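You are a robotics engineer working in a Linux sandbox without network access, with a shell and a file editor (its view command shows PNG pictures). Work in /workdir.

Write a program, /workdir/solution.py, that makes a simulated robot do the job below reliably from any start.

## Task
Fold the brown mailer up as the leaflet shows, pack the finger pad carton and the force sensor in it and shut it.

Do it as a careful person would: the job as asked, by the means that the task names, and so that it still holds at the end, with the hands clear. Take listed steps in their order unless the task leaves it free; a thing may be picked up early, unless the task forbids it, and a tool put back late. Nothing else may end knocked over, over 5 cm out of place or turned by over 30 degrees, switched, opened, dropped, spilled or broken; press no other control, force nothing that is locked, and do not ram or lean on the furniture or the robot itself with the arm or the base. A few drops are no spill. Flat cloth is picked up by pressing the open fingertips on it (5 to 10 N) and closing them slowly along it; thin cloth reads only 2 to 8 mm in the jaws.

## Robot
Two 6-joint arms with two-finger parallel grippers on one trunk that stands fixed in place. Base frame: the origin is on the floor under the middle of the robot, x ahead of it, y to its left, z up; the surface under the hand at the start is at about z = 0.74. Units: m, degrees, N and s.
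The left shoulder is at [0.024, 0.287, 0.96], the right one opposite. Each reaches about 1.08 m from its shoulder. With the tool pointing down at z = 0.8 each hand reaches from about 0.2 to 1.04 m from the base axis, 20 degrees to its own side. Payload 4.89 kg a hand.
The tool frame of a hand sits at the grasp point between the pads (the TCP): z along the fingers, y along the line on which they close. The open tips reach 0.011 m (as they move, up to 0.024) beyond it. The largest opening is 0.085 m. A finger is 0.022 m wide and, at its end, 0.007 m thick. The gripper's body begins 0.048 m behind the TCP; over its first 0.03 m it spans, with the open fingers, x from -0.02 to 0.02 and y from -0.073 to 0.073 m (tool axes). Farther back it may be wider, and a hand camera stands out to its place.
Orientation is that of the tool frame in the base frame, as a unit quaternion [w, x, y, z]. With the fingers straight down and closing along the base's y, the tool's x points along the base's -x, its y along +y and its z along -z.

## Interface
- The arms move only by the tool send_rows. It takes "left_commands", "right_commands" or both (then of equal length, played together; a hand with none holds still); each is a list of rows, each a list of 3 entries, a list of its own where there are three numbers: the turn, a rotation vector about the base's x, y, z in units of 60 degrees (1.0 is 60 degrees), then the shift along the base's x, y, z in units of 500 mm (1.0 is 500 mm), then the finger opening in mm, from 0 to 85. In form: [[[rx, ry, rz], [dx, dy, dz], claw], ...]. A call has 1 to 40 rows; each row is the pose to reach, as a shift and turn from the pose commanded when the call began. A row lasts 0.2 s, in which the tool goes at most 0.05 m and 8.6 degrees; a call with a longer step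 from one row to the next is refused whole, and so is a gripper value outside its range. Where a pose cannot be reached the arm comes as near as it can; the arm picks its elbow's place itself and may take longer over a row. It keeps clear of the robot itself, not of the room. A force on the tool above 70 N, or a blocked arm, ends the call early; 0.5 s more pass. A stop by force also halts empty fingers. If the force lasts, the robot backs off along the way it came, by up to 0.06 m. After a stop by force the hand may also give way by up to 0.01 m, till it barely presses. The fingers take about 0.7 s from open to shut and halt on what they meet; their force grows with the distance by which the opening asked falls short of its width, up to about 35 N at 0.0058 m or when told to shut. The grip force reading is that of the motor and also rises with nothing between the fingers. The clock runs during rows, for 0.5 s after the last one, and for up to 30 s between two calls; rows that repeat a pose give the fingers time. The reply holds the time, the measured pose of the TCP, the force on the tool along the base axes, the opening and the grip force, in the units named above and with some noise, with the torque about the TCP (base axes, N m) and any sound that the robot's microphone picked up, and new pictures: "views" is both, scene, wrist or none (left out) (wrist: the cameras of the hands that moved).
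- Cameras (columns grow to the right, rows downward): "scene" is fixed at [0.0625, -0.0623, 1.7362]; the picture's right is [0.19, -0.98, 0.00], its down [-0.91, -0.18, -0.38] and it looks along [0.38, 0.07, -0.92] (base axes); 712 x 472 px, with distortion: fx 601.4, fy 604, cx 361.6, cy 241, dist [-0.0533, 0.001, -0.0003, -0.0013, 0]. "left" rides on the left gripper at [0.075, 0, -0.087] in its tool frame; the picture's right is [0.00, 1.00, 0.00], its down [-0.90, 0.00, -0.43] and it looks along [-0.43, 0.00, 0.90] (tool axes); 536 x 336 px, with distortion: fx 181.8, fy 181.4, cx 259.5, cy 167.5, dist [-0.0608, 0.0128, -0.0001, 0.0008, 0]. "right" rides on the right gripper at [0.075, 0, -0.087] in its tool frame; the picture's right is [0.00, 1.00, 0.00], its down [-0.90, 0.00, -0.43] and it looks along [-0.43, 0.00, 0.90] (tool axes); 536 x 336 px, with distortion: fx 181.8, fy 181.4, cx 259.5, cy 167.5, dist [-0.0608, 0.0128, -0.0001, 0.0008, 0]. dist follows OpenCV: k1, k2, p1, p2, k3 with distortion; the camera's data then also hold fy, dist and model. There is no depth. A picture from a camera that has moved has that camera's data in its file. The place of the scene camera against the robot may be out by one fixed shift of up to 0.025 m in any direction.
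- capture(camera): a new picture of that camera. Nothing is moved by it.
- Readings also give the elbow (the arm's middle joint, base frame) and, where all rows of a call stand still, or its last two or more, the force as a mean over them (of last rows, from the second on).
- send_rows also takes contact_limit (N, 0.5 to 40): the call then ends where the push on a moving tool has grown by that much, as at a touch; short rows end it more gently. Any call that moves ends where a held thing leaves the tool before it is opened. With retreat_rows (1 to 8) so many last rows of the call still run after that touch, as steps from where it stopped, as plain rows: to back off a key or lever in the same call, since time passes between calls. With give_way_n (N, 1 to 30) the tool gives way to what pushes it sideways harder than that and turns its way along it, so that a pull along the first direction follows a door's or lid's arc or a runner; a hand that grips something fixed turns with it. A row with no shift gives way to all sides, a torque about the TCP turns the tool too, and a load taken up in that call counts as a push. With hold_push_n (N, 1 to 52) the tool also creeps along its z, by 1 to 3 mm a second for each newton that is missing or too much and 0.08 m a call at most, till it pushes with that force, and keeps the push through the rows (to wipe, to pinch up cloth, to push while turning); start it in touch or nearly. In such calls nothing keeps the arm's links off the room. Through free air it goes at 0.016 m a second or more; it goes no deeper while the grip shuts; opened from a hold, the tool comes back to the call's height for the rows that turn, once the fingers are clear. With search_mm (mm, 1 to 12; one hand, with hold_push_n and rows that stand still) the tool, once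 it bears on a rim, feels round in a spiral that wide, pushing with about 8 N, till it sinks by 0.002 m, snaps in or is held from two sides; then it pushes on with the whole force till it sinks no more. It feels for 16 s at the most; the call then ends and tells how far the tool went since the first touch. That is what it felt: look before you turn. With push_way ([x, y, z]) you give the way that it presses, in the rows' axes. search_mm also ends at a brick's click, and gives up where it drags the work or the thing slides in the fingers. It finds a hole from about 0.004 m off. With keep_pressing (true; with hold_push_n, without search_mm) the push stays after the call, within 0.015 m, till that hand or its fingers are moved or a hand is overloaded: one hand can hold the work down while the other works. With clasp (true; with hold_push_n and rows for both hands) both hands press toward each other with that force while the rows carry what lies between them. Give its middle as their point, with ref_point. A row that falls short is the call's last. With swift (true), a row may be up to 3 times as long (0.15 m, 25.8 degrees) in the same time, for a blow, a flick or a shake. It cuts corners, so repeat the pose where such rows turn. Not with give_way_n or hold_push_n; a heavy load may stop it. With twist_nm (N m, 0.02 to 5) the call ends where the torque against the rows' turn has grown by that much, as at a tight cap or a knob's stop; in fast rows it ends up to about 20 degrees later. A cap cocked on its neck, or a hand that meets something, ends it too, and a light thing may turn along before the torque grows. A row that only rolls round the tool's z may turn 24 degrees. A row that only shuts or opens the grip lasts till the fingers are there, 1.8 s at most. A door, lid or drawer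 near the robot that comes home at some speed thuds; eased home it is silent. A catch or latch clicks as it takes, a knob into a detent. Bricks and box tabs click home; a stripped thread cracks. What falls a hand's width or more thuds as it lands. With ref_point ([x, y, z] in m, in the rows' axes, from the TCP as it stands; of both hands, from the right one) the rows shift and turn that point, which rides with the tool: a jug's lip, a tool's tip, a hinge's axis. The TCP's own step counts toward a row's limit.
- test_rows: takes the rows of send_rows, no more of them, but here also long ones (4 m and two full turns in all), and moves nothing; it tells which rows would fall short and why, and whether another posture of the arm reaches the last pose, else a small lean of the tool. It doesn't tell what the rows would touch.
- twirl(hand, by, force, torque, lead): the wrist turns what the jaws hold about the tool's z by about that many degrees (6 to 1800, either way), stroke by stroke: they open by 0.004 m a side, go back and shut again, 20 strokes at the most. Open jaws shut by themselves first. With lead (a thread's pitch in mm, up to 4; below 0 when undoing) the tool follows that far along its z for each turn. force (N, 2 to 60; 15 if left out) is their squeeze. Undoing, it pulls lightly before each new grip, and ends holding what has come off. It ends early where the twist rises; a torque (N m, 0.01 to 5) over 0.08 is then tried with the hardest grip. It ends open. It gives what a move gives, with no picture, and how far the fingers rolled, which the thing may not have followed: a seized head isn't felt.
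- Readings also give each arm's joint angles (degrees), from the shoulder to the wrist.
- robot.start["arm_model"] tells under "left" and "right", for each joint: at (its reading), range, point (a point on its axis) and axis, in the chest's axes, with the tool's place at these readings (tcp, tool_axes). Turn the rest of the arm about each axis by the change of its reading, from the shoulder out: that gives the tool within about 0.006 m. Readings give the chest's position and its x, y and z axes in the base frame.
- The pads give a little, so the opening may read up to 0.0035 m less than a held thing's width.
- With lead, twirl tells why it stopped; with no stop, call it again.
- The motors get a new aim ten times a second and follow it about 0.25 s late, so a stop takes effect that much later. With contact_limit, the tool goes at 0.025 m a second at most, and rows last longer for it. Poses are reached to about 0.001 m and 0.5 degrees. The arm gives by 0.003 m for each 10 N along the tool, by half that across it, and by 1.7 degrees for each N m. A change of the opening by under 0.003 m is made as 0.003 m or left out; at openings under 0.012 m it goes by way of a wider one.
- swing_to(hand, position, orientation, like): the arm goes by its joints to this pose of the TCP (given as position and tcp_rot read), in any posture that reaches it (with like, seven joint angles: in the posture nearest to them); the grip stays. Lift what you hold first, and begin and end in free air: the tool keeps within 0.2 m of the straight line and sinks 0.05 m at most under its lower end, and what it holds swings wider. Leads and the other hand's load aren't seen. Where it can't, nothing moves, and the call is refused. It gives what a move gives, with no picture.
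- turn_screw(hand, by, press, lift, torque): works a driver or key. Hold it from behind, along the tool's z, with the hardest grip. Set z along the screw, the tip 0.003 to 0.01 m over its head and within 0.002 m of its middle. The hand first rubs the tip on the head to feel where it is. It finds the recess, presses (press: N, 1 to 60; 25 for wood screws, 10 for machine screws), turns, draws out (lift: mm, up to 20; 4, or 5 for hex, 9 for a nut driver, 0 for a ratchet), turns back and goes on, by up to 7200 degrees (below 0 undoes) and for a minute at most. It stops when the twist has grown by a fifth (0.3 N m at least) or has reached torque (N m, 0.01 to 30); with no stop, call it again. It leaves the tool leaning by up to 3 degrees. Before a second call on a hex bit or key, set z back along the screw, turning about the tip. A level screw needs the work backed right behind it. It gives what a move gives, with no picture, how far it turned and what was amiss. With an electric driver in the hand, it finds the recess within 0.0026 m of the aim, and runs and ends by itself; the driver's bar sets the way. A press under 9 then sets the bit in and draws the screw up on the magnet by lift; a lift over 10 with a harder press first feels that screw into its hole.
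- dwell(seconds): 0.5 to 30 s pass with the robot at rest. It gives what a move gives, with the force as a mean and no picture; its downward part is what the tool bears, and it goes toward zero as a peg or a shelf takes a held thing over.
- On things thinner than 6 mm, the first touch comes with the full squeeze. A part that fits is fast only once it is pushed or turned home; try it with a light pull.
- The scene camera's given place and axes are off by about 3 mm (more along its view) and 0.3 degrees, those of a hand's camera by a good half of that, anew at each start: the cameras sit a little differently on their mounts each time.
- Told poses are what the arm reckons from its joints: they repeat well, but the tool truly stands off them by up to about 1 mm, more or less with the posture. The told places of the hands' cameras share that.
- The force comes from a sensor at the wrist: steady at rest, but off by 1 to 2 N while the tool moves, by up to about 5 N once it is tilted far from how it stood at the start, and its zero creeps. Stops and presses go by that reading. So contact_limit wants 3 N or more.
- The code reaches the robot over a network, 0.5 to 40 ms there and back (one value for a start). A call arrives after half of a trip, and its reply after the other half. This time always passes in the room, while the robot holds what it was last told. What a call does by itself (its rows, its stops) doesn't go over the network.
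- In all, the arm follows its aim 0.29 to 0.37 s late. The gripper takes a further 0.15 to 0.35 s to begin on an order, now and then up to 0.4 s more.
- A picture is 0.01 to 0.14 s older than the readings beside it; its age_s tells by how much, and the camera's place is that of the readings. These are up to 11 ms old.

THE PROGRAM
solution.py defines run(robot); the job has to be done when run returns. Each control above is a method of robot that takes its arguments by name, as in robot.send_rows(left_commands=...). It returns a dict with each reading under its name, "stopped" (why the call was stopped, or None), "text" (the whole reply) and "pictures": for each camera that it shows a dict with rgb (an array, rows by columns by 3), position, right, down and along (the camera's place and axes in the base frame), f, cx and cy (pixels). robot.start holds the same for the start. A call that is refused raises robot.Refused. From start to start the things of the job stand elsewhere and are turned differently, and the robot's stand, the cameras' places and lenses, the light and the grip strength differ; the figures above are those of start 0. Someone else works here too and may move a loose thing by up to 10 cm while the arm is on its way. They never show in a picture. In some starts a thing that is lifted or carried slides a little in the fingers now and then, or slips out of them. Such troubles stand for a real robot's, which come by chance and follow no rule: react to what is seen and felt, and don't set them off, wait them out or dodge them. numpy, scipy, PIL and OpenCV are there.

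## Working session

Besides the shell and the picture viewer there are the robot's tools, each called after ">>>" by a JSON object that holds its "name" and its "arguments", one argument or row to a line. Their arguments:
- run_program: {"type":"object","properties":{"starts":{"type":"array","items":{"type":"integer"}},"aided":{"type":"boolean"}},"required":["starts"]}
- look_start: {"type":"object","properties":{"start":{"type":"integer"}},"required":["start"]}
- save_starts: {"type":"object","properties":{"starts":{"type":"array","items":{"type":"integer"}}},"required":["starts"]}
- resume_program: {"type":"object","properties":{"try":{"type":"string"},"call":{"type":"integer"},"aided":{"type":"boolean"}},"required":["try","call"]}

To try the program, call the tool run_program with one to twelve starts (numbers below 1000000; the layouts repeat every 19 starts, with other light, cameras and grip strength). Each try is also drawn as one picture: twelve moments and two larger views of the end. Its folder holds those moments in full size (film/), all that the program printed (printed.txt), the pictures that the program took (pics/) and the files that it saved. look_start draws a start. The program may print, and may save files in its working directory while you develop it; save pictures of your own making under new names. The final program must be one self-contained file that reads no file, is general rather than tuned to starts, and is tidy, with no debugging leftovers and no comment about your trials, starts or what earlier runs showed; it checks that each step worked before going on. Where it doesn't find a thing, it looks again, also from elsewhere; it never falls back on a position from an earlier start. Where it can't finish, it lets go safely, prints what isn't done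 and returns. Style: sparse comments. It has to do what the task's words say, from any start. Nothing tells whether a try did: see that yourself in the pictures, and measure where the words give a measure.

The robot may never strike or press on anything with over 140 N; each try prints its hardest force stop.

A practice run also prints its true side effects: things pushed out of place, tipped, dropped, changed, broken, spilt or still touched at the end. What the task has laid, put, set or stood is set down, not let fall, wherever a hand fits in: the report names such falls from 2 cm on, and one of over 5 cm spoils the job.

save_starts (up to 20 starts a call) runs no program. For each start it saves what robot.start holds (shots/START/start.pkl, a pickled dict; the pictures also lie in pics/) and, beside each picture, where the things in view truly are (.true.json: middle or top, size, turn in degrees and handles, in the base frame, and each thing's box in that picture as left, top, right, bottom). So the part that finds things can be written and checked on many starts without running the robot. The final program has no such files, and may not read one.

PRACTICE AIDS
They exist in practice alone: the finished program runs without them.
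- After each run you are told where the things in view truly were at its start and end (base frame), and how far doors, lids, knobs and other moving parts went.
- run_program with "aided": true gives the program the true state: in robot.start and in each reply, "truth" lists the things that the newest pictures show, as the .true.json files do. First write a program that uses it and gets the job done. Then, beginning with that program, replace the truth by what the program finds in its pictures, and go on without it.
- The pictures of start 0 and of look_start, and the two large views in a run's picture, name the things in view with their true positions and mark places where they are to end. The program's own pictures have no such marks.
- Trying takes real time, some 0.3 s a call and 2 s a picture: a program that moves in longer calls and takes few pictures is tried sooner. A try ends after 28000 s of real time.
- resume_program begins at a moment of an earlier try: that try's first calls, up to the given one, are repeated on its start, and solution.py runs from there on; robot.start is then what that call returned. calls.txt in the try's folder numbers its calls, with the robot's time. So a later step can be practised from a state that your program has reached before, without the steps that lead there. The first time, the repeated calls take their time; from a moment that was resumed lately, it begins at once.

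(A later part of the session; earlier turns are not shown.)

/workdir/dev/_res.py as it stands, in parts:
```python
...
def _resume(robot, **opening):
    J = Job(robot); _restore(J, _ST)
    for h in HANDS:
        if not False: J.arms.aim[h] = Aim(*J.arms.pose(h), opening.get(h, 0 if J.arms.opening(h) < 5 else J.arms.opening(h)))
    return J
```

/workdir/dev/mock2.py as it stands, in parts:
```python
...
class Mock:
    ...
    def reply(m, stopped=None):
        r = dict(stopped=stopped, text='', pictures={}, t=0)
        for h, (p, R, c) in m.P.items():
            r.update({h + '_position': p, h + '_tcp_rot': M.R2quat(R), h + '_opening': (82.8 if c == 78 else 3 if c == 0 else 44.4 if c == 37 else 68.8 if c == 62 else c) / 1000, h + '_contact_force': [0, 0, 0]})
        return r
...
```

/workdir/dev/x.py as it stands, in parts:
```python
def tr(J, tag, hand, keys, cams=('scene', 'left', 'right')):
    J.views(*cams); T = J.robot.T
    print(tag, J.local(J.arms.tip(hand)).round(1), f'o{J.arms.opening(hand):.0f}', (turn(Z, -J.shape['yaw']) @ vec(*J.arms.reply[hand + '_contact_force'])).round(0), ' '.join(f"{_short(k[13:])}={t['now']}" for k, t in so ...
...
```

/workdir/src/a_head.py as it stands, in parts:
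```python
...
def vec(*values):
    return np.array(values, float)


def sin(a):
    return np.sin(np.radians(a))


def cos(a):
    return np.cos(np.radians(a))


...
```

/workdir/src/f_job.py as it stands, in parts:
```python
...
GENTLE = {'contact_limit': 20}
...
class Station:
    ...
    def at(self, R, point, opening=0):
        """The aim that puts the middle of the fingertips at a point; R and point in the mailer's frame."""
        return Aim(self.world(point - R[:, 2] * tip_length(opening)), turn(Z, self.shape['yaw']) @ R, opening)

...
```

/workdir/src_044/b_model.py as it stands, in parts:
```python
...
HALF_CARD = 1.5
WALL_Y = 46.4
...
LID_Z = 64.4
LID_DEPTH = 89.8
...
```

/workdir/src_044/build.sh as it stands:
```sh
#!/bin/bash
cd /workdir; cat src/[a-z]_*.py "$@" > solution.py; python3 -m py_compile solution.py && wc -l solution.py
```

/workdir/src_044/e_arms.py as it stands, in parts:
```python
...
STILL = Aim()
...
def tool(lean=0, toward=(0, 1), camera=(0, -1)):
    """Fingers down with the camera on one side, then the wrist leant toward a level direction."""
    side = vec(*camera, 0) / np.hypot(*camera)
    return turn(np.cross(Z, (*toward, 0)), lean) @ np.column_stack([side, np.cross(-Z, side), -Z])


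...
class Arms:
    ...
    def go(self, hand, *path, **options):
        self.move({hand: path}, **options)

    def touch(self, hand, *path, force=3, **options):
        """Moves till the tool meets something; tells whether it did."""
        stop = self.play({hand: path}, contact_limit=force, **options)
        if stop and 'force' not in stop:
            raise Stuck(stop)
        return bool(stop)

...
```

```bash
cd /workdir && cat src/a_head.py src/b_model.py src/c_see.py src/d_items.py
```

```text
"""Folds the brown mailer, packs the carton and the force sensor, and shuts the lid.

Lengths are in mm and angles in degrees. The mailer's frame has X along its long
side, Y toward its lid and z up from the table.
"""
import re
from collections import namedtuple
from contextlib import suppress
from functools import partial

import cv2
import numpy as np
from scipy.spatial import cKDTree
from scipy.spatial.transform import Rotation

TABLE = 740.
X, Y, Z = np.eye(3)
HANDS = ('left', 'right')
SIDE = {'left': -1, 'right': 1}
OTHER = {'left': 'right', 'right': 'left'}


class Stuck(Exception):
    """A step could not be done."""


class Slipped(Stuck):
    """What a hand gripped has left it."""


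def vec(*values):
    return np.array(values, float)


def sin(a):
    return np.sin(np.radians(a))


def cos(a):
    return np.cos(np.radians(a))


def wrap(a, period=360):
    return (a + period / 2) % period - period / 2


def spin(rotvec):
    return cv2.Rodrigues(np.radians(np.asarray(rotvec, float)))[0]


def turn(axis, a):
    return spin(np.asarray(axis, float) * a / np.linalg.norm(axis))


def rotvec(R):
    return np.degrees(Rotation.from_matrix(R).as_rotvec())


# ---------------------------------------------------------------- the mailer

HALF_CARD = 1.5
WALL_Y = 46.4
WALL_X = 93.3
LID_Z = 64.4
LID_DEPTH = 89.8


def make_panels():
    """name -> (parent, point on the crease, axis of the crease, outline when flat)"""
    def rect(x0, x1, y0, y1):
        return np.array([(x0, y0), (x1, y0), (x1, y1), (x0, y1)])

    ear = np.array([(89.7, 49), (129, 49), (132.8, 53), (132.8, 92), (106, 107.2), (89.7, 107.2)])
    wing = np.array([(82, 111), (95, 113.5), (110, 122), (125, 137), (136.3, 150), (136.3, 173), (82, 192.5)])
    tuck = np.array([(-78, 199.1), (78, 199.1), (78, 236), (71.5, 249.5), (58, 255.5),
                     (-58, 255.5), (-71.5, 249.5), (-78, 236)])
    inner = np.array([(163.1, -43.8), (224.2, -40.9), (224.2, 40.9), (163.1, 43.8)])
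    panels = {
        'base': (None, None, None, rect(-WALL_X, WALL_X, -WALL_Y, WALL_Y)),
        'front wall': ('base', -WALL_Y * Y, -X, rect(-90, 90, -109.6, -WALL_Y)),
        'back wall': ('base', WALL_Y * Y, X, rect(-90, 90, WALL_Y, 109.3)),
        'lid': ('back wall', 109.3 * Y, X, rect(-82.5, 82.5, 109.3, 199.1)),
        'tuck': ('lid', 199.1 * Y, X, tuck),
    }
    for side, g in SIDE.items():
        for name, parent, x, outline in (
                ('front ear', 'front wall', 89.7, ear * (1, -1)),
                ('back ear', 'back wall', 89.7, ear),
                ('wing', 'lid', 82, wing),
                ('outer wall', 'base', WALL_X, rect(WALL_X, 156.3, -48, 48)),
                ('wall top', side + ' outer wall', 156.3, rect(156.3, 163.1, -44, 44)),
                ('inner wall', side + ' wall top', 163.1, inner)):
            panels[f'{side} {name}'] = (parent, g * x * X, -g * Y, outline * (g, 1))
    return panels


def along_outline(outline, spacing):
    """Points along a polygon, with the direction of the edge at each."""
    points, ways = [], []
    for a, b in zip(outline, np.roll(outline, -1, 0)):
        length = np.linalg.norm(b - a)
        n = max(1, int(length / spacing))
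        points += [(*(a + (b - a) * (k + .5) / n), 0) for k in range(n)]
        ways += [(*((b - a) / length), 0)] * n
    return np.array(points), np.array(ways)


PANELS = make_panels()
RIMS = {name: along_outline(panel[3], 5) for name, panel in PANELS.items()}
SLABS = {name: np.array([(x, y, z) for x, y in panel[3] for z in (-HALF_CARD, HALF_CARD)])
         for name, panel in PANELS.items()}
RIM_POINTS, RIM_WAYS = (np.vstack(part) for part in zip(*RIMS.values()))
RIM_PANEL = np.concatenate([[k] * len(rim[0]) for k, rim in enumerate(RIMS.values())])


def place(shape):
    """Axes and origin of each panel; shape holds x, y, yaw and the angles of the creases."""
    R = turn(Z, shape['yaw']) @ spin((shape.get('roll', 0), shape.get('pitch', 0), 0))
    placed = {'base': (R, vec(shape['x'], shape['y'], TABLE + HALF_CARD + shape.get('z', 0)))}
    for name, (parent, pivot, axis, _) in PANELS.items():
        if parent:
            R, t = placed[parent]
            fold = spin(axis * shape.get(name, 0))
            placed[name] = (R @ fold, t + R @ (pivot - fold @ pivot))
    return placed


def to_world(placed, panel, points):
    """World places of points given on the flat blank, each on the panel with that index."""
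    R, t = (np.array(part) for part in zip(*placed.values()))
    return np.einsum('nij,nj->ni', R[panel], points) + t[panel]


def footprint(x, y, yaw):
    return RIM_POINTS[:, :2] @ turn(Z, yaw)[:2, :2].T + (x, y)


# ---------------------------------------------------------------- seeing

class View:
    """An undistorted picture, white-balanced on the table, and its camera.

    fix is the camera's mounting error (a turn and a shift in its own axes), shared by all its views.
    """

    def __init__(self, picture, fix):
        self.fix = fix
        self.told_axes = Rotation.from_matrix([picture[k] for k in ('right', 'down', 'along')]).as_matrix()
        self.told_eye = vec(*picture['position']) * 1000
        self.focal = vec(picture['f'], picture.get('fy', picture['f']))
        self.centre = vec(picture['cx'], picture['cy']) - .5
        K = np.array([[self.focal[0], 0, self.centre[0]], [0, self.focal[1], self.centre[1]], [0, 0, 1]])
        rgb = np.asarray(picture['rgb'])[..., :3].astype(np.float32)
        palest = rgb.min(2)
        white = np.median(rgb[palest >= np.percentile(palest, 70)], 0)
        grid = cv2.initUndistortRectifyMap(K, vec(*picture.get('dist', [0] * 5)), None, K,
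                                           rgb.shape[1::-1], cv2.CV_32FC1)
        self.rgb = np.maximum(cv2.remap(rgb / np.maximum(white, 1), *grid, cv2.INTER_CUBIC), 0)
        r, g, b = np.moveaxis(cv2.GaussianBlur(self.rgb, (0, 0), .7) + .03, 2, 0)
        warmth = np.log(r / b)
        self.brown = np.clip(warmth / .36, 0, 1) * (r > .14)
        self.pale = ((np.abs(warmth) < .2) & (g > .5)).astype(np.float32)
        self.vote = (self.brown > .6) - self.pale
        self.blue = np.ascontiguousarray(self.rgb[..., 2])

    def camera(self):
        return spin(self.fix[:3]) @ self.told_axes, self.told_eye + self.fix[3:] @ self.told_axes

    def project(self, points):
        axes, eye = self.camera()
        p = (points - eye) @ axes.T
        return p[..., :2] / np.maximum(p[..., 2:], 5) * self.focal + self.centre

    def shows(self, pixels, margin=6):
        return ((pixels > margin) & (pixels < vec(*self.blue.shape[::-1]) - margin)).all(-1)

    def plan(self, image, corner, size, z, step):
        """The image on a level plane at z over the table: rows go along x, columns along y."""
        x, y = np.meshgrid(*(c + step * np.arange(int(n / step)) for c, n in zip(corner, size)), indexing='ij')
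        return sample(image, self.project(np.stack([x, y, np.full_like(x, TABLE + z)], -1)))

    def cover(self, placed):
        mask = np.zeros(self.blue.shape, np.uint8)
        for name, (R, t) in placed.items():
            corners = np.clip(self.project(SLABS[name] @ R.T + t), -4000, 4000)
            cv2.fillConvexPoly(mask, cv2.convexHull(np.round(corners * 8).astype(np.int32)), 1, shift=3)
        return mask

    def outline(self, placed, reach):
        """Matches the mailer's expected outline with card-to-table edges within reach pixels.

        Gives the panel, the point on it, the edge's normal and the pixel of each match,
        and how many points of the outline should have been seen.
        """
        faces = [self.project(to_world(placed, RIM_PANEL, RIM_POINTS + z * Z)) for z in (HALF_CARD, -HALF_CARD)]
        way = self.project(to_world(placed, RIM_PANEL, RIM_POINTS + RIM_WAYS + HALF_CARD * Z)) - faces[0]
        normal = way[:, ::-1] * (1, -1) / (np.linalg.norm(way, axis=1, keepdims=True) + 1e-9)
        mask = self.cover(placed).astype(np.float32)
        middle = (faces[0] + faces[1]) / 2
        sides = sample(mask, middle[:, None] + normal[:, None] * vec(-5, -3, 3, 5)[:, None]) @ vec(1, 1, -1, -1)
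        normal *= np.where(sides < 0, -1, 1)[:, None]
        upper = ((faces[0] - faces[1]) * normal).sum(1) > 0
        pixel = np.where(upper[:, None], *faces)
        around = sample(mask, pixel[:, None] + normal[:, None] * vec(-1.5, 1.5, 3)[:, None])
        k = np.nonzero(self.shows(pixel) & (around[:, 0] > .9) & (around[:, 1:].max(1) < .3))[0]
        if not len(k):
            return k, RIM_POINTS[k], normal[k], pixel[k], 0
        pixel, normal = pixel[k], normal[k]

        def profile(image, offsets):
            return sample(image, pixel[:, None] + normal[:, None] * offsets[..., None])

        d = np.arange(-reach, reach + .1, .5)
        inside = np.maximum(profile(self.brown, d - 2), profile(self.brown, d - 4))
        outside = profile(self.pale, d + 3)
        rise = profile(self.blue, d + .75) - profile(self.blue, d - .75)
        score = rise * (inside > .6) * (outside > .5) / (1 + (d / reach) ** 2)
        best = score.argmax(1)
        near = d[best][:, None] + vec(-.5, 0, .5)
        a, b, c = (profile(self.blue, near + .75) - profile(self.blue, near - .75)).T
        found = (score.max(1) > .04) & (b >= a) & (b >= c)
        offset = d[best] + .25 * (a - c) / np.minimum(a - 2 * b + c, -1e-6)
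        points = RIM_POINTS[k] + np.where(upper[k], HALF_CARD, -HALF_CARD)[:, None] * Z
        plain = (profile(self.vote, vec(-3, 3)) != 0).all(1)
        return (RIM_PANEL[k][found], points[found], normal[found], (pixel + normal * offset[:, None])[found],
                int((plain | found).sum()))


def sample(image, pixels):
    return cv2.remap(image, np.clip(pixels, -9, 9999).astype(np.float32), None, cv2.INTER_LINEAR)


def fit(views, shape, free, cameras=(), reaches=(12, 8, 5, 3, 2, 2)):
    """Fits the outline in all views.

    free maps entries of shape to how far they may be expected to differ; cameras pairs a fix, which is
    changed in place, with the same for its six entries. Gives the shape, the share of the outline
    that agrees with it, and the doubt left in each free entry.
    """
    shape = dict(shape)
    slots = [(shape, key, shape.setdefault(key, 0), spread) for key, spread in free.items()]
    slots += [(fix, k, 0, spread[k]) for fix, spread in cameras for k in range(6)]
    spread = vec(*(slot[3] for slot in slots))
    for reach in reaches:
        matches = [view.outline(place(shape), reach) for view in views]

        def misses():
            placed = place(shape)
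            return np.concatenate([((view.project(to_world(placed, panel, points)) - pixel) * normal).sum(1)
                                   for view, (panel, points, normal, pixel, _) in zip(views, matches)])

        miss = misses()
        slopes = []
        for holder, key, _, _ in slots:
            holder[key] += .01
            slopes.append((misses() - miss) / .01)
            holder[key] -= .01
        J = np.array(slopes).T
        drift = vec(*(holder[key] - start for holder, key, start, _ in slots))
        step = np.zeros(len(slots))
        for scale in np.geomspace(reach / 2, max(.4, reach / 8), 6):
            weight = 1 / (1 + ((miss + J @ step) / scale) ** 2) ** 2
            H = J.T @ (J * weight[:, None]) + np.diag(spread ** -2.)
            step = -np.linalg.solve(H, J.T @ (weight * miss) + drift / spread ** 2)
        for (holder, key, _, _), change in zip(slots, step):
            holder[key] += change
    agree = (np.abs(miss + J @ step) < 1).sum() / max(40, sum(match[4] for match in matches))
    return shape, agree, dict(zip(free, np.sqrt(np.diag(np.linalg.inv(H)))))


def overlap(views, shape):
    """Card less table, in pixels, under the mailer's expected image."""
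    placed = place(shape)
    return sum(cv2.mean(view.vote * view.cover(placed))[0] * view.vote.size for view in views)


def scan(views, shape, key, values):
    """The shape with the value of key that overlaps the card best."""
    return max(({**shape, key: float(value)} for value in values), key=lambda trial: overlap(views, trial))


def find_blank(views):
    """Searches the whole table for the flat blank; gives its shape and how well it matches."""
    corner, size, step = vec(-100, -850), (1300, 1700), 6
    votes = np.clip(sum(view.plan(view.vote, corner, size, 3, step) for view in views), -1, 1)
    half = 46
    best = (-1, None)
    for yaw in range(-180, 180, 5):
        mask = np.zeros((2 * half + 1,) * 2, np.uint8)
        for panel in PANELS.values():
            cells = panel[3] @ turn(Z, yaw)[:2, :2].T / step + half
            cv2.fillPoly(mask, [np.round(cells[:, ::-1] * 8).astype(np.int32)], 1, shift=3)
        template = 2. * mask - cv2.dilate(mask, np.ones((7, 7), np.uint8))
        score = cv2.matchTemplate(votes, template.astype(np.float32), cv2.TM_CCORR) / np.abs(template).sum()
        _, top, _, (column, row) = cv2.minMaxLoc(score)
        if top > best[0]:
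            x, y = corner + (vec(row, column) + half) * step
            best = (top, {'x': x, 'y': y, 'yaw': float(yaw)})
    return best[1], best[0]


def find_edge(view, shape):
    """x of the table's near edge: the last clear step from dark to pale before the mailer's middle."""
    corner, step = vec(130, shape['y'] - 450), 3
    size = (shape['x'] - 130, 900)
    level = np.log(view.plan(view.rgb[..., 1], corner, size, 0, step) + .05)
    rise = (level[4:] - level[:-4]) * view.plan(view.pale, corner, size, 0, step)[4:]
    rise = np.clip(rise, 0, .3)
    columns = np.arange(rise.shape[1])
    best = (.06, None)
    for slope in np.arange(-.16, .17, .02):
        rows = np.arange(len(rise))[:, None] + np.round(slope * (columns + corner[1] / step)).astype(int)
        inside = (rows >= 0) & (rows < len(rise))
        score = (rise[np.clip(rows, 0, len(rise) - 1), columns] * inside).mean(1)
        if score.max() > best[0]:
            best = (score.max(), corner[0] + (score.argmax() + 2) * step)
    return best[1]


# ---------------------------------------------------------------- the two items

ITEM_HEIGHT = 18
HOLE_RING = 15.3
CARTON = vec(70, 45)
STRIPE = 13.5


def find_sensor(views, corner, size, floor=0):
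    """The ring of six holes on the sensor's top: its x, y and yaw, and how clear it is."""
    step = 1. if max(size) < 300 else 2.
    total = 0
    for view in views:
        plan = view.plan(view.rgb[..., 1], corner, size, floor + ITEM_HEIGHT, step)
        level = np.log(cv2.GaussianBlur(plan, (0, 0), 1.2 / step) + .05)
        disc = cv2.getStructuringElement(cv2.MORPH_ELLIPSE, (int(5 / step) * 2 + 1,) * 2)
        top = cv2.morphologyEx(level, cv2.MORPH_CLOSE, disc)
        dark = np.minimum(top - level, .4) * (top > -.9)
        grey = view.plan(1 - view.brown, corner, size, floor + ITEM_HEIGHT, step)
        scores = []
        for phase in range(0, 60, 6):
            ring = np.array([shifted(dark, HOLE_RING / step * vec(cos(a), sin(a)))
                             for a in range(phase, phase + 360, 30)])
            scores.append(ring[::2].mean(0) - ring[::2].std(0) - ring[1::2].mean(0) - ring[1::2].std(0))
        total = total + np.maximum(np.max(scores, 0) - .01, 0) * cv2.blur(grey, (int(20 / step),) * 2)
    _, clear, _, (column, row) = cv2.minMaxLoc(cv2.GaussianBlur(total, (0, 0), 1 / step))
    return vec(*(corner + vec(row, column) * step), 0), clear / .025


def shifted(image, by):
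    move = np.array([[1, 0, -by[1]], [0, 1, -by[0]]])
    return cv2.warpAffine(image, move, image.shape[::-1])


def find_carton(views, corner, size, floor=0):
    """The carton by its orange stripe and its edges: its x, y and yaw, and how clear it is."""
    z, step = floor + ITEM_HEIGHT, 2.
    best = (vec(0, 0, 0), 0)
    for view in views:
        orange = orangeness(view)
        plan = view.plan(orange, corner, size, z, step)
        _, weight, _, (column, row) = cv2.minMaxLoc(cv2.GaussianBlur(plan, (0, 0), 8 / step))
        if weight < .15:
            continue
        middle = corner + vec(row, column) * step
        dx, dy, yaw = np.meshgrid(np.arange(-48, 49, 4), np.arange(-48, 49, 4), np.arange(0, 360, 10))
        poses = np.stack([middle[0] + dx, middle[1] + dy, yaw], -1).reshape(-1, 3)
        scores = carton_match(view, orange, poses, z, 4)
        for pose in poses[np.argsort(-scores)[:12]]:
            for fine in (2, 2, 1, 1, .5, .25):
                near = pose + np.mgrid[-1:2, -1:2, -1:2].reshape(3, -1).T * vec(1, 1, 2) * fine
                scores = carton_match(view, orange, near, z, max(fine, 1.5))
                pose = near[scores.argmax()]
            if scores.max() > best[1]:
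                best = (pose, scores.max())
    return best


def orangeness(view):
    r, g, _ = np.moveaxis(view.rgb + .03, 2, 0)
    return np.clip((np.log(r / g) - .22 + .2 * np.log(np.clip(r, .3, 1))) / .15, 0, 1) * (r > .3)


def carton_match(view, orange, poses, z, gap):
    def at(image, points):
        points = np.array(points, float)
        c, s = cos(poses[:, 2:]), sin(poses[:, 2:])
        x = poses[:, :1] + c * points[:, 0] - s * points[:, 1]
        y = poses[:, 1:2] + s * points[:, 0] + c * points[:, 1]
        return sample(image, view.project(np.stack([x, y, np.full_like(x, TABLE + z)], -1)))

    length, width = CARTON / 2
    line = width - STRIPE
    along, across = np.linspace(-31, 31, 8), np.linspace(-19, 19, 6)
    stripe = at(orange, [(x, y) for x in along for y in (line + 2.5, width - 2.5)]).mean(1)
    white = at(np.maximum(orange, view.brown), [(x, y) for x in along for y in (line - 3, -6, 3 - width)]).mean(1)
    text = at(view.blue, [(x, 0) for x in np.linspace(-27, 27, 12)]).mean(1)
    paper = at(view.blue, [(x, y) for x in along for y in (6, -6.5, -19)]).mean(1)
    edges = []
    for points, way in ([[(x, y) for x in along], (0, gap)] for y in (width, line, -width)):
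        edges.append((np.array(points), np.array(way)))
    for points, way in ([[(x, y) for y in across], (gap, 0)] for x in (length, -length)):
        edges.append((np.array(points), np.array(way)))
    contrast = sum(np.sqrt(np.abs(at(view.rgb, points + way) - at(view.rgb, points - way)).mean((1, 2)))
                   for points, way in edges)
    return (stripe - white) * (contrast + 2 * np.clip(paper - text, 0, .2))
```

```bash
cd /workdir && cat dev/log.py dev/sum.sh dev/lh.sh dev/mkres.py dev/tr.py dev/ed.py; ls runs | tail -20
```

```text
# ---- dev logging
import json as _json, time as _time, traceback as _tb
np.set_printoptions(precision=1, suppress=True, linewidth=200)
_PV = {'front wall': (0, -46.4), 'back wall': (0, 46.4), 'left outer wall': (-93.3, 0), 'right outer wall': (93.3, 0), 'lid': (0, 109.3), 'tuck flap': (0, 199.1), 'left wall top': (-156.3, 0), 'right wall top': (156.3, 0), 'left inner wall': (-163.1, 0), 'right inner wall': (163.1, 0)}
def _short(k): return ''.join(w[0] for w in k.split())
def _true_pose(T):
    m = T['brown mailer']; P, Q = [(0, 0)], [m['centre'][:2]]
    for k, t in T.items():
        n = k.replace('brown mailer ', '')
        if n in _PV and t['pivot'][2] < .7435: P.append(_PV[n]); Q.append(t['pivot'][:2])
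    P = np.array(P, float); Q = np.array(Q) * 1000; a, b = P - P.mean(0), Q - Q.mean(0)
    yaw = np.degrees(np.arctan2((a[:, 0] * b[:, 1] - a[:, 1] * b[:, 0]).sum(), (a * b).sum())) if len(P) > 1 else m['yaw']
    yaw = m['yaw'] + np.clip(wrap(yaw - m['yaw']), -.5, .5)
    return vec(*(Q.mean(0) - turn(Z, yaw)[:2, :2] @ P.mean(0)), yaw)
class _Spy:
    def __init__(s, robot):
        s.r = robot; s.start = robot.start; s.Refused = robot.Refused; s.n = 0; s.T = {}; s.t = 0; s.out = open('log.txt', 'w'); s.seen = set()
    def log(s, *a): s.out.write(f'[{s.n} {s.t:.0f}s] ' + ' '.join(map(str, a)) + '\n'); s.out.flush()
    def call(s, name, **k):
        s.n += 1; r = getattr(s.r, name)(**k); s.t = r.get('t', s.t)
        if name == 'capture':
            for t in r.get('truth', []): s.T[t['name']] = t
        else:
            s.T = {}
            import inspect
            fr = [f for f in inspect.stack() if isinstance(f.frame.f_locals.get('self'), Station) and f.function != '_w']
            hs = [h for h in HANDS if h + '_commands' in k]; J = s.job
            s.log('   ', fr[0].function if fr else '', fr[0].lineno if fr else '', name[:1], len(k[hs[0] + '_commands']) if hs else '', *[f"{h[0]} {J.local(vec(*r[h + '_position']) * 1000 + Rotation.from_quat(np.roll(r[h + '_tcp_rot'], -1)).as_matrix()[:, 2] * tip_length(r[h + '_opening'] * 1000)) if J.shape else ''} o{r[h + '_opening'] * 1000:.1f} F{vec(*r[h + '_contact_force'])}" for h in HANDS],
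                  (r['stopped'] or '')[:90], *[l[:160] for l in r['text'].split('\n') if l.startswith('heard') or 'out of reach' in l])
            key = re.sub(r'[\d.]+', '', r['stopped'] or '')
            if key not in s.seen: s.seen.add(key); s.log('TEXT', r['text'][:400].replace('\n', ' | '))
        return r
    def capture(s, **k): return s.call('capture', **k)
    def send_rows(s, **k): return s.call('send_rows', **k)
    def dwell(s, **k): return s.call('dwell', **k)
_FITS = []
_fit = fit
def fit(*a, **k):
    r = _fit(*a, **k); _FITS.append(r); return r
def _state(J):
    return dict(n=J.robot.n, shape=J.shape and {k: float(v) for k, v in J.shape.items()}, fixes={k: v.tolist() for k, v in J.fixes.items()}, edge=J.edge, items={k: v.tolist() for k, v in J.items.items()}, loose=J.loose, opening={h: float(a.opening) for h, a in J.arms.aim.items()}, aim={h: [a.point.tolist(), a.axes.tolist()] for h, a in J.arms.aim.items()})
def _report(J, name):
    S = J.robot; T = S.T; sh = J.shape; txt = ''
    if sh:
        txt = f"{vec(sh['x'], sh['y'], sh['yaw'])} " + ' '.join(f'{_short(k)}={v:.1f}' for k, v in sh.items() if k not in ('x', 'y', 'yaw'))
        if _FITS: txt += f" agree {_FITS[-1][1]:.2f} doubt {vec(*_FITS[-1][2].values())} fits {len(_FITS)}"
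        if 'brown mailer' in T:
            e = vec(sh['x'], sh['y'], sh['yaw']) - _true_pose(T); e[2] = wrap(e[2]); m = T['brown mailer']
            txt += f" | ERR {e} z{m['centre'][2] * 1000 - 741.5:.0f} t{m['tilt']} " + ' '.join(f"{_short(k[13:])}={t['now']}" for k, t in sorted(T.items()) if 'now' in t and abs(t['now']) > 1.5)
    _FITS.clear(); S.log(name, txt)
def _spy_on(name, after=None):
    cls = next(c for c in Job.__mro__ if name in c.__dict__); f = getattr(cls, name)
    def _w(J, *a, **k):
        S = J.robot; brief = ' '.join(x for x in a if isinstance(x, str))
        if name != 'look':
            S.log('>', name, brief); open('states.txt', 'a').write(_json.dumps(dict(step=f'{name} {brief}', **_state(J))) + '\n')
        try: r = f(J, *a, **k)
        except Stuck as e:
            _report(J, f'STUCK {name}: {e}'); print(f'[{S.n}] STUCK', name, brief, str(e)[:100]); raise
        if name in ('look', 'calibrate'): _report(J, name + ' ' + brief)
        if after: after(J, r, *a)
        return r
    setattr(cls, name, _w)
def _items(J, r, *a):
    T = J.robot.T; J.robot.log('items', *[f"{_short(n)} {p} " + (f"err {p[:2] - vec(*T[n]['centre'][:2]) * 1000}" if n in T else '') for n, p in J.items.items()], 'edge', J.edge)
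for _n in ('look', 'pinch', 'lay_out', 'pick', 'fold_front', 'fold_back', 'raise_back', 'fold_ears', 'fold_ear', 'roll_side', 'pack', 'fold_tuck', 'fold_wing', 'shut_lid', 'hold_front', 'stand_back', 'roll_again', 'latch', 'press_top', 'slide', 'put_in'):
    if hasattr(Job, _n): _spy_on(_n)
_isf = Job.is_folded
def _isf2(J, views, ear):
    J.robot.log('ear', ear, vec(*(overlap(views, {**J.shape, ear: a}) - overlap(views, {**J.shape, ear: 85}) for a in (20, 0))).round()); return _isf(J, views, ear)
Job.is_folded = _isf2
for _n in ('seek', 'put_aside'): _spy_on(_n, _items)
_spy_on('calibrate', lambda J, r, *a: J.robot.log('fixes', *[np.array2string(v, precision=2) for v in J.fixes.values()], r))
for _n, (_f, *_wd) in list(ITEMS.items()):
    def _g(views, corner, size, floor=0, _f=_f, _n=_n):
        p, c = _f(views, corner, size, floor); T = _SPY.T
        _SPY.log('find', _short(_n), p, f'{c:.1f}', f"err {p[:2] - vec(*T[_n]['centre'][:2]) * 1000} yaw {T[_n]['yaw']} tilt {T[_n]['tilt']} z {T[_n]['centre'][2]}" if _n in T else ''); return p, c
    globals()[_f.__name__] = _g; ITEMS[_n] = Item(_g, *_wd)
_init = Station.__init__
def _new(J, robot):
    global _SPY
    _SPY = _Spy(robot); _SPY.job = J; _init(J, _SPY)
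Station.__init__ = _new
def _restore(J, st):
    J.shape = st['shape']; J.edge = st['edge']; J.loose = st['loose']; J.items = {k: vec(*v) for k, v in st['items'].items()}; J.robot.n = st['n']
    J.free_table = np.ones((90, 160), np.float32)
    for k, v in st['fixes'].items(): J.fixes[k][:] = v
    for h, o in st['opening'].items(): J.arms.aim[h] = Aim(vec(*st['aim'][h][0]), np.array(st['aim'][h][1]), o)
#!/bin/bash
# sum.sh RUN : last look + stucks of each start
for d in /workdir/runs/$1_start*; do echo "== $(basename $d) $(tail -1 $d/printed.txt | cut -c1-150)"; grep STUCK $d/log.txt | awk '!s[$1]++' | sed 's/ \[ *[-0-9].*//' | cut -c1-150 | head -${N:-8}; grep -E "^\[[0-9]+ [0-9]+s\] look" $d/log.txt | tail -1 | sed 's/^\(\[[0-9]* [0-9]*s\]\).*| ERR/\1 ERR/' | cut -c1-${W:-220}; done
#!/bin/bash
# lh.sh run_start from to [grep] : compact log
W=900 /workdir/dev/lg.sh "$@" | sed -E 's/look.*\| ERR/look ERR/; s/STOP ([0-9]+) .*(heard: [a-z]*)/STOP\1 \2/; s/STOP ([0-9]+) \(.*/STOP\1/; s/ [0-9]+s\]/]/; s/ s [0-9]+ l / l /; s/([0-9])\.[0-9]( |\])/\1\2/g' | cut -c1-${W:-190}
"mkres.py run call body.py -> builds solution.py that restores the last state saved at or before call"
import sys, json, subprocess
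run, call, body = sys.argv[1], int(sys.argv[2]), sys.argv[3]
st = [s for s in map(json.loads, open(f'/workdir/runs/{run}/states.txt')) if s['n'] <= call][-1]
exact = st['n'] == call; st['n'] = call; print(st['step'], exact)
open('/workdir/dev/_res.py', 'w').write(f"_ST = {st!r}\ndef _resume(robot, **opening):\n    J = Job(robot); _restore(J, _ST)\n    for h in HANDS:\n        if not {exact}: J.arms.aim[h] = Aim(*J.arms.pose(h), opening.get(h, 0 if J.arms.opening(h) < 5 else J.arms.opening(h)))\n    return J\n")
subprocess.run(['/workdir/src/build.sh', 'dev/log.py', 'dev/_res.py', body])
def tr(J, tag, hand, keys, cams=('scene', 'left', 'right')):
    J.views(*cams); T = J.robot.T
    print(tag, J.local(J.arms.tip(hand)).round(1), f'o{J.arms.opening(hand):.0f}', (turn(Z, -J.shape['yaw']) @ vec(*J.arms.reply[hand + '_contact_force'])).round(0), ' '.join(f"{_short(k[13:])}={t['now']}" for k, t in sorted(T.items()) if _short(k[13:]) in keys.split()))
def sub(p, *pairs):
    s=open(p).read()
    for a,b in pairs:
        assert s.count(a)==1,(p,a,s.count(a)); s=s.replace(a,b)
    open(p,'w').write(s)
def between(p, a, b, new):
    s=open(p).read(); i=s.index(a); j=s.index(b,i) if b else len(s); open(p,'w').write(s[:i]+new+s[j:])
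044_start1
044_start14
044_start2
044_start7
044_start8
045_start8
046_start0
047_start0
048_start1
049_start7
050_start7
051_start0
051_start1
051_start10
051_start17
051_start3
051_start4
051_start5
051_start6
052_start4
```

```bash
cd /workdir && grep -n "> stand_back" runs/051_start4/log.txt runs/051_start3/log.txt runs/051_start6/log.txt; awk '/> stand_back/{f=1} /> roll_side left/{f=0} f' runs/051_start4/log.txt | sed -E 's/look.*\| ERR/look ERR/' | cut -c1-230
```

```text
runs/051_start4/log.txt:214:[205 425s] > stand_back 
runs/051_start3/log.txt:173:[171 360s] > stand_back 
runs/051_start6/log.txt:215:[212 414s] > stand_back 
runs/051_start6/log.txt:228:[227 440s] > stand_back 
[205 425s] > stand_back 
[206 429s]     grip_front 923 s 14 l [ 49.4 -47.8  77.7] o34.7 F[0.6 0.1 1.5] r [239.4 -10.3 175.5] o0.0 F[ 2.5 -0.1 -0.3] 
[207 431s]     grip_front 924 s 1 l [ 49.7 -47.   38.5] o34.7 F[0.8 0.3 0.9] r [239.4 -10.3 175.6] o0.0 F[ 2.3 -0.1 -0.2] 
[208 433s]     grip_card 918 s 2 l [ 50.1 -47.   37.4] o2.9 F[0.6 0.1 0.9] r [239.4 -10.3 175.6] o0.0 F[ 2.4 -0.2  0. ] 
[209 437s]     stand_back 1183 s 20 l [ 50.1 -47.   37.3] o2.9 F[0.5 0.7 1.4] r [74.7 80.6 35. ] o0.0 F[4.2 0.3 1.2] 
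[210 441s]     stand_back 1184 s 13 l [ 48.7 -56.6  37.2] o2.9 F[ 1.1 -0.1  0.9] r [79.1 55.1 51. ] o0.0 F[4.4 0.8 0.8] stopped in row 13 (right hand): the force on the tool changed by as much as was asked; the
[211 443s]     stand_back 1185 s 7 l [ 48.6 -57.1  37.2] o2.9 F[0.5 0.2 0.7] r [199.7  60.1 100. ] o0.0 F[4.7 0.5 0.8] 
[212 446s]     free_front 932 s 8 l [ 48.4 -60.7 121.8] o34.7 F[0.5 0.2 0.8] r [199.6  60.1  99.9] o0.0 F[4.6 0.6 0.8] 
[213 449s]     rest 688 s 15 l [-241.3  -19.5  175.3] o0.0 F[ 0.7 -0.5  0.9] r [239.9  -9.1 174.8] o0.0 F[ 2.6 -0.3 -0.8] 
[216 449s] look ERR [-0.6 -1.  -0.2] z-0 t0 lbe=85.1 lfe=93.3 rbe=89.4 riw=97.8 row=89.6 rwt=81.4
[216 449s] > press_top right
[217 454s]     press_top 1134 s 16 l [-241.1  -18.8  175.3] o0.0 F[ 0.8 -1.   1.1] r [87.9 -7.6 75.8] o0.0 F[ 0.6 -0.7 -0.6] 
[218 456s]     press_top 1135 s 10 l [-241.   -19.1  175.5] o0.0 F[ 0.5 -0.7  1. ] r [86.7 -7.4 65.2] o0.0 F[-2.9 -0.9 19. ] 
[219 458s]     press_top 1136 s 3 l [-240.8  -18.9  175.4] o0.0 F[ 0.7 -0.7  0.8] r [129.4 -19.7 129.9] o0.0 F[ 0.6 -0.7 -1.2] 
[220 461s]     rest 688 s 16 l [-241.   -18.9  175.4] o0.0 F[ 0.7 -0.4  1.1] r [239.9  -9.3 175.3] o0.0 F[ 2.  -0.1 -0.6] 
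[223 461s] look ERR [-0.5 -1.  -0.1] z-0 t0 lbe=85.1 lfe=93.3 riw=85.1 row=89.6 rwt=94.2
[224 463s]     rest 688 s 2 l [-240.4  -19.1  175.1] o0.0 F[ 0.5 -0.2  1.3] r [239.6  -9.6 175.2] o0.0 F[ 2.   0.  -0.6] 
[225 466s]     grip_front 923 s 14 l [-240.4  -19.1  175.1] o0.0 F[0.8 0.  1.3] r [ 28.5 -47.   77.4] o34.7 F[ 2.2  0.  -0.2] 
[226 468s]     grip_front 924 s 1 l [-240.4  -19.   175.1] o0.0 F[ 0.8 -0.1  1.4] r [ 28.3 -46.5  38.7] o34.7 F[ 2.2 -0.2 -0.3] 
[227 470s]     grip_card 918 s 2 l [-240.4  -19.1  175.1] o0.0 F[0.9 0.  1.4] r [ 27.9 -46.4  37.7] o2.9 F[ 2.  -0.1  0. ] 
[228 472s]     drag 872 s 6 l [-240.4  -19.   175.1] o0.0 F[ 1.2 -0.1  1.1] r [ 25.  -28.7  37.7] o2.9 F[ 2.3 -0.5 -0.3] 
[231 472s] look ERR [-0.4 -0.8 -0.3] z0 t1 bw=89.1 fw=90.1 lbe=85.1 lfe=93.3 riw=85.2 row=89.6 rwt=94.1
[232 475s]     free_front 932 s 8 l [-236.5  -27.8  175.1] o0.0 F[ 0.9 -0.3  1.4] r [ 28.6 -47.2 123. ] o34.7 F[ 2.2 -0.3 -0.6] 
[233 478s]     rest 688 s 13 l [-240.8  -19.5  175.2] o0.0 F[ 0.8 -0.3  1.2] r [240.3  -9.3 174.4] o0.0 F[ 2.3  0.4 -0.9] 
[236 478s] look ERR [-0.6 -1.1 -0.1] z-0 t0 lbe=85.1 lfe=93.3 riw=85.2 row=89.6 rwt=94.1
```

```bash
cd /workdir && awk '/> shut_lid/{f=1} f' runs/051_start3/log.txt | sed -E 's/look.*\| ERR/look ERR/' | cut -c1-230 | head -30; cat runs/051_start3/states.txt | python3 -c "
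import sys,json
for l in sys.stdin:
    s=json.loads(l); print(s['n'], s['step'], end='; ')"
```

```text
[305 610s] > shut_lid 
[306 614s]     pin 1282 s 15 l [-150.1   -7.9  120. ] o0.0 F[ 0.5 -0.1 -0.4] r [240.   -9.1 174.5] o0.0 F[ 0.8 -1.4 -0.6] 
[307 615s]     press_at 903 s 2 l [-99.7  -7.7  90.3] o0.0 F[ 0.2 -0.2  0.2] r [240.   -9.3 174.5] o0.0 F[ 0.3 -1.5  0. ] 
[308 616s]     press_at 904 s 1 l [-99.9  -7.4  72.1] o0.0 F[ 0.4 -0.2  0.2] r [240.   -9.2 174.5] o0.0 F[-0.1 -1.6 -0.2] 
[309 619s]     press_at 905 s 13 l [-99.   -7.4  63.8] o0.0 F[-4.9  0.4 28.7] r [240.   -9.9 175. ] o0.0 F[ 0.1 -1.8 -0.1] 
[310 624s]     shut_lid 1336 s 20 l [-99.1  -7.1  63.8] o0.0 F[-4.   0.6 28.9] r [ -0.7  43.3 216.5] o46.4 F[ 0.5 -0.9 -0.2] 
[311 628s]     shut_lid 1338 s 3 l [-99.   -6.9  63.8] o0.0 F[-3.3  0.7 29. ] r [ -0.   29.8 148.2] o47.2 F[ 0.4 -1.3  6.2] 
[312 634s]     shut_lid 1339 s 25 l [-98.9  -6.6  63.8] o0.0 F[-1.9  0.5 30.7] r [ -0.4 -13.3  89.8] o49.6 F[ 4.3 -2.8 22.9] 
[313 636s]     shut_lid 1340 s 5 l [-99.2  -8.5  63.7] o0.0 F[-5.1  1.9 29.2] r [  0.5 -41.5  89.4] o46.0 F[-0.8 -2.1  4.7] stopped in row 5 (right hand): the force on the tool changed by as much as was asked; the 
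[313 636s] STUCK shut_lid: stopped in row 5 (right hand): the force on the tool changed by as much as was asked; the commanded pose now lies on the row's line, as far along as the tool got [420.7  -7.6 -94.1] fw=89.1 bw=90.5 l=0.3
[314 638s]     let_go 1355 s 10 l [-122.   -18.9  163.8] o0.0 F[ 0.2  0.4 -0.5] r [  0.  -41.2  89.1] o46.0 F[-0.4 -0.9  4.4] 
[315 640s]     let_go 1355 s 10 l [-122.   -18.7  163.7] o0.0 F[ 0.5  0.5 -0.6] r [  3.6 -42.4 122.9] o46.4 F[ 0.9  0.  -0.2] stopped in row 4 (right hand): the held thing left the tool; the commanded pose is now the
[316 642s]     let_go 1355 s 7 l [-121.9  -18.7  163.7] o0.0 F[ 0.4  0.5 -0.2] r [ 10.6 -47.  203.1] o46.4 F[ 1.  -0.5 -0.2] 
[317 645s]     rest 688 s 15 l [-240.5   -9.5  174.8] o0.0 F[ 0.2 -0.6  0.6] r [240.1  -9.9 175. ] o0.0 F[-0.1 -1.5  0.3] 
[320 645s] look ERR [ 0.1 -1.1 -0.4] z-0 t0 bw=91.2 fw=89.4 liw=85.3 llw=92.4 low=89.6 lwt=94.1 l=31.5 riw=86.0 rlw=90.4 row=89.6 rwt=93.3 tf=63.6
[321 647s]     rest 688 s 3 l [-240.1   -9.3  175.1] o0.0 F[ 0.  -0.1  0.8] r [239.9 -10.1 174.9] o0.0 F[ 0.9 -0.9 -0.3] 
[322 651s]     grip_front 923 s 16 l [-240.2   -9.5  175.3] o0.0 F[ 0.2 -0.3  1. ] r [ 28.8 -62.2  75.9] o34.8 F[ 0.  -0.5 -0.5] 
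[323 653s]     grip_front 924 s 1 l [-240.2   -9.4  175.3] o0.0 F[ 0.2 -0.4  0.8] r [ 28.7 -57.5  55.4] o35.2 F[ 0.4 -1.   1. ] stopped in row 1 (right hand): the force on the tool changed by as much as was asked; the 
[324 656s]     let_go 1355 s 10 l [-240.2   -9.4  175.2] o0.0 F[ 0.4 -0.6  0.9] r [ 70.1 -79.8 158.2] o34.8 F[ 0.3 -0.5 -1.3] 
[325 660s]     rest 688 s 15 l [-240.3   -9.4  175.2] o0.0 F[ 0.6 -0.4  1. ] r [239.9 -10.3 175.1] o0.0 F[ 0.6 -1.2 -0.3] 
[328 660s] look ERR [-0.1 -1.4 -0.1] z-0 t0 bw=91.0 fw=89.4 liw=85.3 llw=92.3 low=89.6 lwt=94.1 l=30.0 riw=86.2 rlw=90.3 row=89.6 rwt=93.1 tf=63.5
[329 664s]     rest 688 s 3 l [-240.1   -9.8  175.1] o0.0 F[ 0.4 -0.2  0.9] r [240.3 -10.7 174.4] o0.0 F[ 0.5 -1.  -0.2] 
[330 667s]     grip_front 923 s 14 l [-240.3   -9.8  175. ] o0.0 F[ 0.3 -0.2  0.7] r [ 28.7 -40.   77.4] o34.8 F[-0.4 -1.5  1.5] 
[331 669s]     grip_front 924 s 1 l [-240.5   -9.7  174.9] o0.0 F[ 0.8 -0.7  0.8] r [ 29.2 -40.9  63.5] o35.2 F[-0.5 -0.9  3.3] stopped in row 1 (right hand): the force on the tool changed by as much as was asked; the 
[332 671s]     let_go 1355 s 10 l [-240.3   -9.6  174.9] o0.0 F[ 0.4 -0.5  0.9] r [ 70.  -32.2 167.4] o34.8 F[ 0.9 -0.8 -0.4] 
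[333 675s]     rest 688 s 13 l [-240.3   -9.6  175. ] o0.0 F[ 0.5 -0.7  1. ] r [240.2  -9.5 175.9] o0.0 F[ 0.5 -0.2 -0.7] 
[336 675s] look ERR [ 0.2 -1.4 -0.3] z-0 t0 bw=90.7 fw=89.9 liw=85.4 llw=92.2 low=89.6 lwt=94.0 l=30.9 riw=86.3 rlw=90.4 row=89.6 rwt=93.0 tf=63.1
[337 679s]     rest 688 s 3 l [-240.2   -9.7  174.9] o0.0 F[0.2 0.  0.6] r [239.9  -9.9 175.3] o0.0 F[ 0.7 -1.1 -0.1] 
[338 682s]     grip_front 923 s 14 l [-240.4   -9.9  175. ] o0.0 F[-0.1 -0.3  0.7] r [ 28.9 -50.3  78.2] o34.8 F[-0.4 -0.8  0.7] 
[339 684s]     grip_front 924 s 1 l [-240.6   -9.6  174.8] o0.0 F[0.5 0.2 0.7] r [ 28.3 -47.8  60.6] o36.9 F[ 0.6 -0.6 -0.5] stopped in row 1 (right hand): the force on the tool changed by as much as was asked; the 
0 calibrate ; 11 seek force sensor; 11 seek finger pad carton; 11 fold_front ; 11 lay_out ; 12 pinch right; 32 pinch left; 74 fold_back ; 74 raise_back ; 107 fold_ears left; 107 hold_front right; 111 fold_ear left front; 115 fold_ear left back; 127 fold_ears right; 127 hold_front left; 131 fold_ear right front; 135 fold_ear right back; 147 roll_side right; 158 latch right; 171 stand_back ; 182 press_top right; 189 roll_side left; 200 latch left; 208 press_top left; 216 pack force sensor; 221 put_in force sensor left; 221 pick force sensor left; 241 pack finger pad carton; 246 put_in finger pad carton right; 246 pick finger pad carton right; 266 fold_tuck ; 277 fold_wing left; 291 fold_wing right; 305 shut_lid ; 
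```

```bash
cd /workdir && cat > dev/x_body.py <<'EOF'
def run(robot):
    J = _resume(robot, right=46); self = J; arms = J.arms
    R, opening = tool(5, (1, 0), (1, 0)), 46
    def astride(angle, extra, opening=46):
        bend = np.interp(angle, [0, 30, 52, 68, 80], [100, 108, 118 + extra, 118 + extra / 2, 100])
        lid, tuck = np.tan(np.radians([angle, 180 - angle - bend]))
        room = opening - (angle > 20) * HALF_CARD * (1 / cos(angle) + 1 / abs(cos(angle + bend)))
        drop = room / (lid + tuck)
        point = vec(0, WALL_Y - LID_DEPTH * sin(angle) + drop * lid + HALF_CARD / cos(angle) - opening / 2,
                    LID_Z + LID_DEPTH * cos(angle) - drop)
        return self.at(R, point, opening)
    keys = 'l tf fw bw llw rlw'
    tr(J, 'start', 'right', keys, ('scene', 'left'))
    arms.go('right', *(astride(a, 0) for a in range(0, 41, 4)), STILL, **GENTLE)
    tr(J, '40', 'right', keys, ('scene', 'left'))
    for extra in (0, 6, 12):
        for a in (46, 50, 54, 57, 60, 63):
            stop = arms.touch('right', astride(a, extra), STILL, force=15)
            tr(J, f'{extra} {a} {stop}', 'right', keys, ('scene',))
            if stop or arms.reply['right_contact_force'][2] > 17: break
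        arms.go('right', *(astride(b, extra) for b in range(a, 39, -4)))
EOF
cat dev/tr.py dev/x_body.py > dev/x.py; python3 dev/mkres.py 051_start3 311 dev/x.py
```

```text
1513 solution.py
shut_lid  False
```

>>> {"name": "resume_program", "arguments": {
  "try": "051_start3",
  "call": 311,
  "aided": true
}}

```text
start 3: the program ran to its end; ended at 663 s after 47 calls; force stops 0; side effects: spares mailer flap is still touched; spares mailer left side is still touched; spares mailer left roll is still touched; picture: runs/053_start3/film.png
truly, at the start (base frame, m): brown mailer middle [0.522, 0.125, 0.741], turned -58.0 degrees; finger pad carton middle [0.652, -0.215, 0.749], turned -12.0 degrees; brown mailer inside top [0.525, 0.127, 0.743], turned -58.0 degrees; force sensor middle [0.494, 0.393, 0.749], turned 1.0 degrees; brown mailer left lid wing middle [0.597, 0.295, 0.741], turned to 0.0 degrees (shut 90.0, open 0.0); brown mailer left back ear middle [0.528, 0.258, 0.741], turned to 0.0 degrees (shut 90.0, open 0.0); brown mailer left inner wall middle [0.419, 0.289, 0.741], turned to -0.0 degrees (shut 90.0, open 0.0); brown mailer left wall top middle [0.437, 0.26, 0.741], turned to -0.0 degrees (shut 90.0, open 0.0); brown mailer left outer wall middle [0.456, 0.231, 0.741], turned to -0.0 degrees (shut 90.0, open 0.0); brown mailer lid middle [0.653, 0.206, 0.741], turned to -0.0 degrees (shut 90.0, open 0.0); brown mailer tuck flap middle [0.715, 0.244, 0.741], turned to -0.0 degrees (shut 90.0, open 0.0); brown mailer back wall middle [0.588, 0.166, 0.741], turned to -0.0 degrees (shut 90.0, open 0.0); brown mailer right inner wall middle [0.624, -0.04, 0.741], turned to -0.0 degrees (shut 90.0, open 0.0); brown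 mailer right front ear middle [0.515, -0.009, 0.741], turned to -0.0 degrees (shut 90.0, open 0.0); brown mailer right wall top middle [0.606, -0.011, 0.741], turned to -0.0 degrees (shut 90.0, open 0.0); brown mailer right outer wall middle [0.587, 0.018, 0.741], turned to -0.0 degrees (shut 90.0, open 0.0)
truly, at the end (base frame, m): brown mailer middle [0.423, -0.006, 0.741], turned -93.0 degrees; brown mailer left lid wing middle [0.427, 0.075, 0.819], turned to 92.4 degrees (shut 90.0, open 0.0); brown mailer tuck flap middle [0.397, -0.005, 0.841], turned to 115.5 degrees (shut 90.0, open 0.0); brown mailer left wall top middle [0.428, 0.083, 0.804], turned to 94.1 degrees (shut 90.0, open 0.0); brown mailer lid middle [0.438, -0.007, 0.836], turned to 45.7 degrees (shut 90.0, open 0.0); brown mailer left outer wall middle [0.429, 0.086, 0.773], turned to 90.3 degrees (shut 90.0, open 0.0); brown mailer left inner wall middle [0.428, 0.079, 0.773], turned to 85.2 degrees (shut 90.0, open 0.0); brown mailer right lid wing middle [0.417, -0.088, 0.819], turned to 90.4 degrees (shut 90.0, open 0.0); brown mailer front wall middle [0.376, -0.004, 0.773], turned to 89.6 degrees (shut 90.0, open 0.0); brown mailer back wall middle [0.47, -0.009, 0.773], turned to 89.9 degrees (shut 90.0, open 0.0); brown mailer right wall top middle [0.418, -0.097, 0.804], turned to 92.9 degrees (shut 90.0, open 0.0); brown mailer right inner wall middle [0.418, -0.093, 0.774], turned to 86.4 degrees (shut 90.0, open 0.0); brown mailer right outer wall middle [0.418, -0.1, 0.773], turned to 89.6 degrees (shut 90.0, open 0.0)
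truly, parts that move: brown mailer left lid wing turns from 90 (shut) to 0 (open) degrees: 0 at the start, 0 to 157.4 on the way, 92.4 at the end; brown mailer left back ear turns from 90 (shut) to 0 (open) degrees: 0 at the start, -2.2 to 146.8 on the way, 89.9 at the end; brown mailer left inner wall turns from 90 (shut) to 0 (open) degrees: -0 at the start, -3.6 to 108.4 on the way, 85.2 at the end; brown mailer left wall top turns from 90 (shut) to 0 (open) degrees: -0 at the start, -3 to 94.3 on the way, 94.1 at the end; brown mailer left outer wall turns from 90 (shut) to 0 (open) degrees: -0 at the start, -4.1 to 90.4 on the way, 90.3 at the end; brown mailer lid turns from 90 (shut) to 0 (open) degrees: -0 at the start, -0.9 to 57.5 on the way, 45.7 at the end; brown mailer tuck flap turns from 90 (shut) to 0 (open) degrees: -0 at the start, -0 to 120.9 on the way, 115.5 at the end; brown mailer back wall turns from 90 (shut) to 0 (open) degrees: -0 at the start, -1 to 137.8 on the way, 89.9 at the end
start [ -0.   29.4 148.3] o47 [1. 0. 6.] bw=90.6 fw=89.5 llw=92.4 l=10.1 rlw=90.5 tf=92.9
40 [  0.3  -7.4 101.2] o48 [ 1. -4.  5.] bw=90.4 fw=89.5 llw=92.4 l=48.6 rlw=90.5 tf=107.7
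0 46 False [ 0.1 -8.3 95.2] o48 [ 1. -4.  4.] bw=89.9 fw=89.5 llw=92.4 l=53.1 rlw=90.5 tf=109.7
0 50 False [-0.1 -8.4 91. ] o48 [ 1. -4.  4.] bw=89.5 fw=89.6 llw=92.4 l=56.1 rlw=90.5 tf=111.6
0 54 False [-0.1 -8.7 88.8] o47 [ 0. -2.  4.] bw=90.4 fw=89.6 llw=92.4 l=54.2 rlw=90.5 tf=114.2
0 57 False [-0.  -9.3 87.4] o48 [ 1. -1.  4.] bw=91.0 fw=89.6 llw=92.4 l=54.9 rlw=90.5 tf=115.2
0 60 False [  0.1 -10.   86.8] o48 [1. 0. 7.] bw=91.0 fw=89.6 llw=92.4 l=55.5 rlw=90.5 tf=114.0
0 63 False [ -0.2 -10.8  85.6] o48 [ 1. -0.  9.] bw=91.0 fw=89.6 llw=92.4 l=57.5 rlw=90.5 tf=113.4
6 46 False [-0.1 -5.6 93.5] o47 [ 0. -3.  3.] bw=89.7 fw=89.6 llw=92.4 l=51.6 rlw=90.4 tf=114.9
6 50 False [-0.3 -5.  90. ] o47 [ 0. -2.  2.] bw=89.6 fw=89.6 llw=92.4 l=51.9 rlw=90.4 tf=117.7
6 54 False [-0.3 -5.3 88.6] o48 [ 1. -2.  6.] bw=89.6 fw=89.6 llw=92.4 l=52.9 rlw=90.4 tf=117.3
6 57 False [-0.3 -6.  88.2] o48 [ 1. -1.  7.] bw=89.9 fw=89.6 llw=92.4 l=53.2 rlw=90.4 tf=116.4
6 60 False [-0.1 -7.  87.4] o48 [ 1. -0.  8.] bw=90.2 fw=89.6 llw=92.4 l=54.0 rlw=90.4 tf=116.0
6 63 False [-0.3 -8.3 86.2] o48 [1. 0. 8.] bw=90.5 fw=89.6 llw=92.4 l=56.0 rlw=90.4 tf=115.2
12 46 False [ 0.5 -3.2 91.4] o47 [ 0. -2.  3.] bw=89.4 fw=89.6 llw=92.4 l=49.4 rlw=90.4 tf=117.8
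12 50 False [ 0.2 -2.1 88.6] o48 [ 1. -2.  5.] bw=89.2 fw=89.6 llw=92.4 l=51.4 rlw=90.4 tf=120.9
12 54 False [ 0.4 -2.2 87.6] o48 [ 1. -2.  7.] bw=89.2 fw=89.6 llw=92.4 l=52.1 rlw=90.4 tf=120.9
12 57 False [ 0.4 -3.4 87.1] o48 [ 0. -0.  7.] bw=90.0 fw=89.6 llw=92.4 l=52.2 rlw=90.4 tf=120.5
12 60 False [ 0.3 -4.5 86.6] o48 [ 1. -0.  9.] bw=90.7 fw=89.6 llw=92.4 l=52.3 rlw=90.4 tf=120.2
12 63 False [ 0.4 -6.1 85.4] o48 [1. 2. 7.] bw=91.2 fw=89.6 llw=92.4 l=54.3 rlw=90.4 tf=119.6
```

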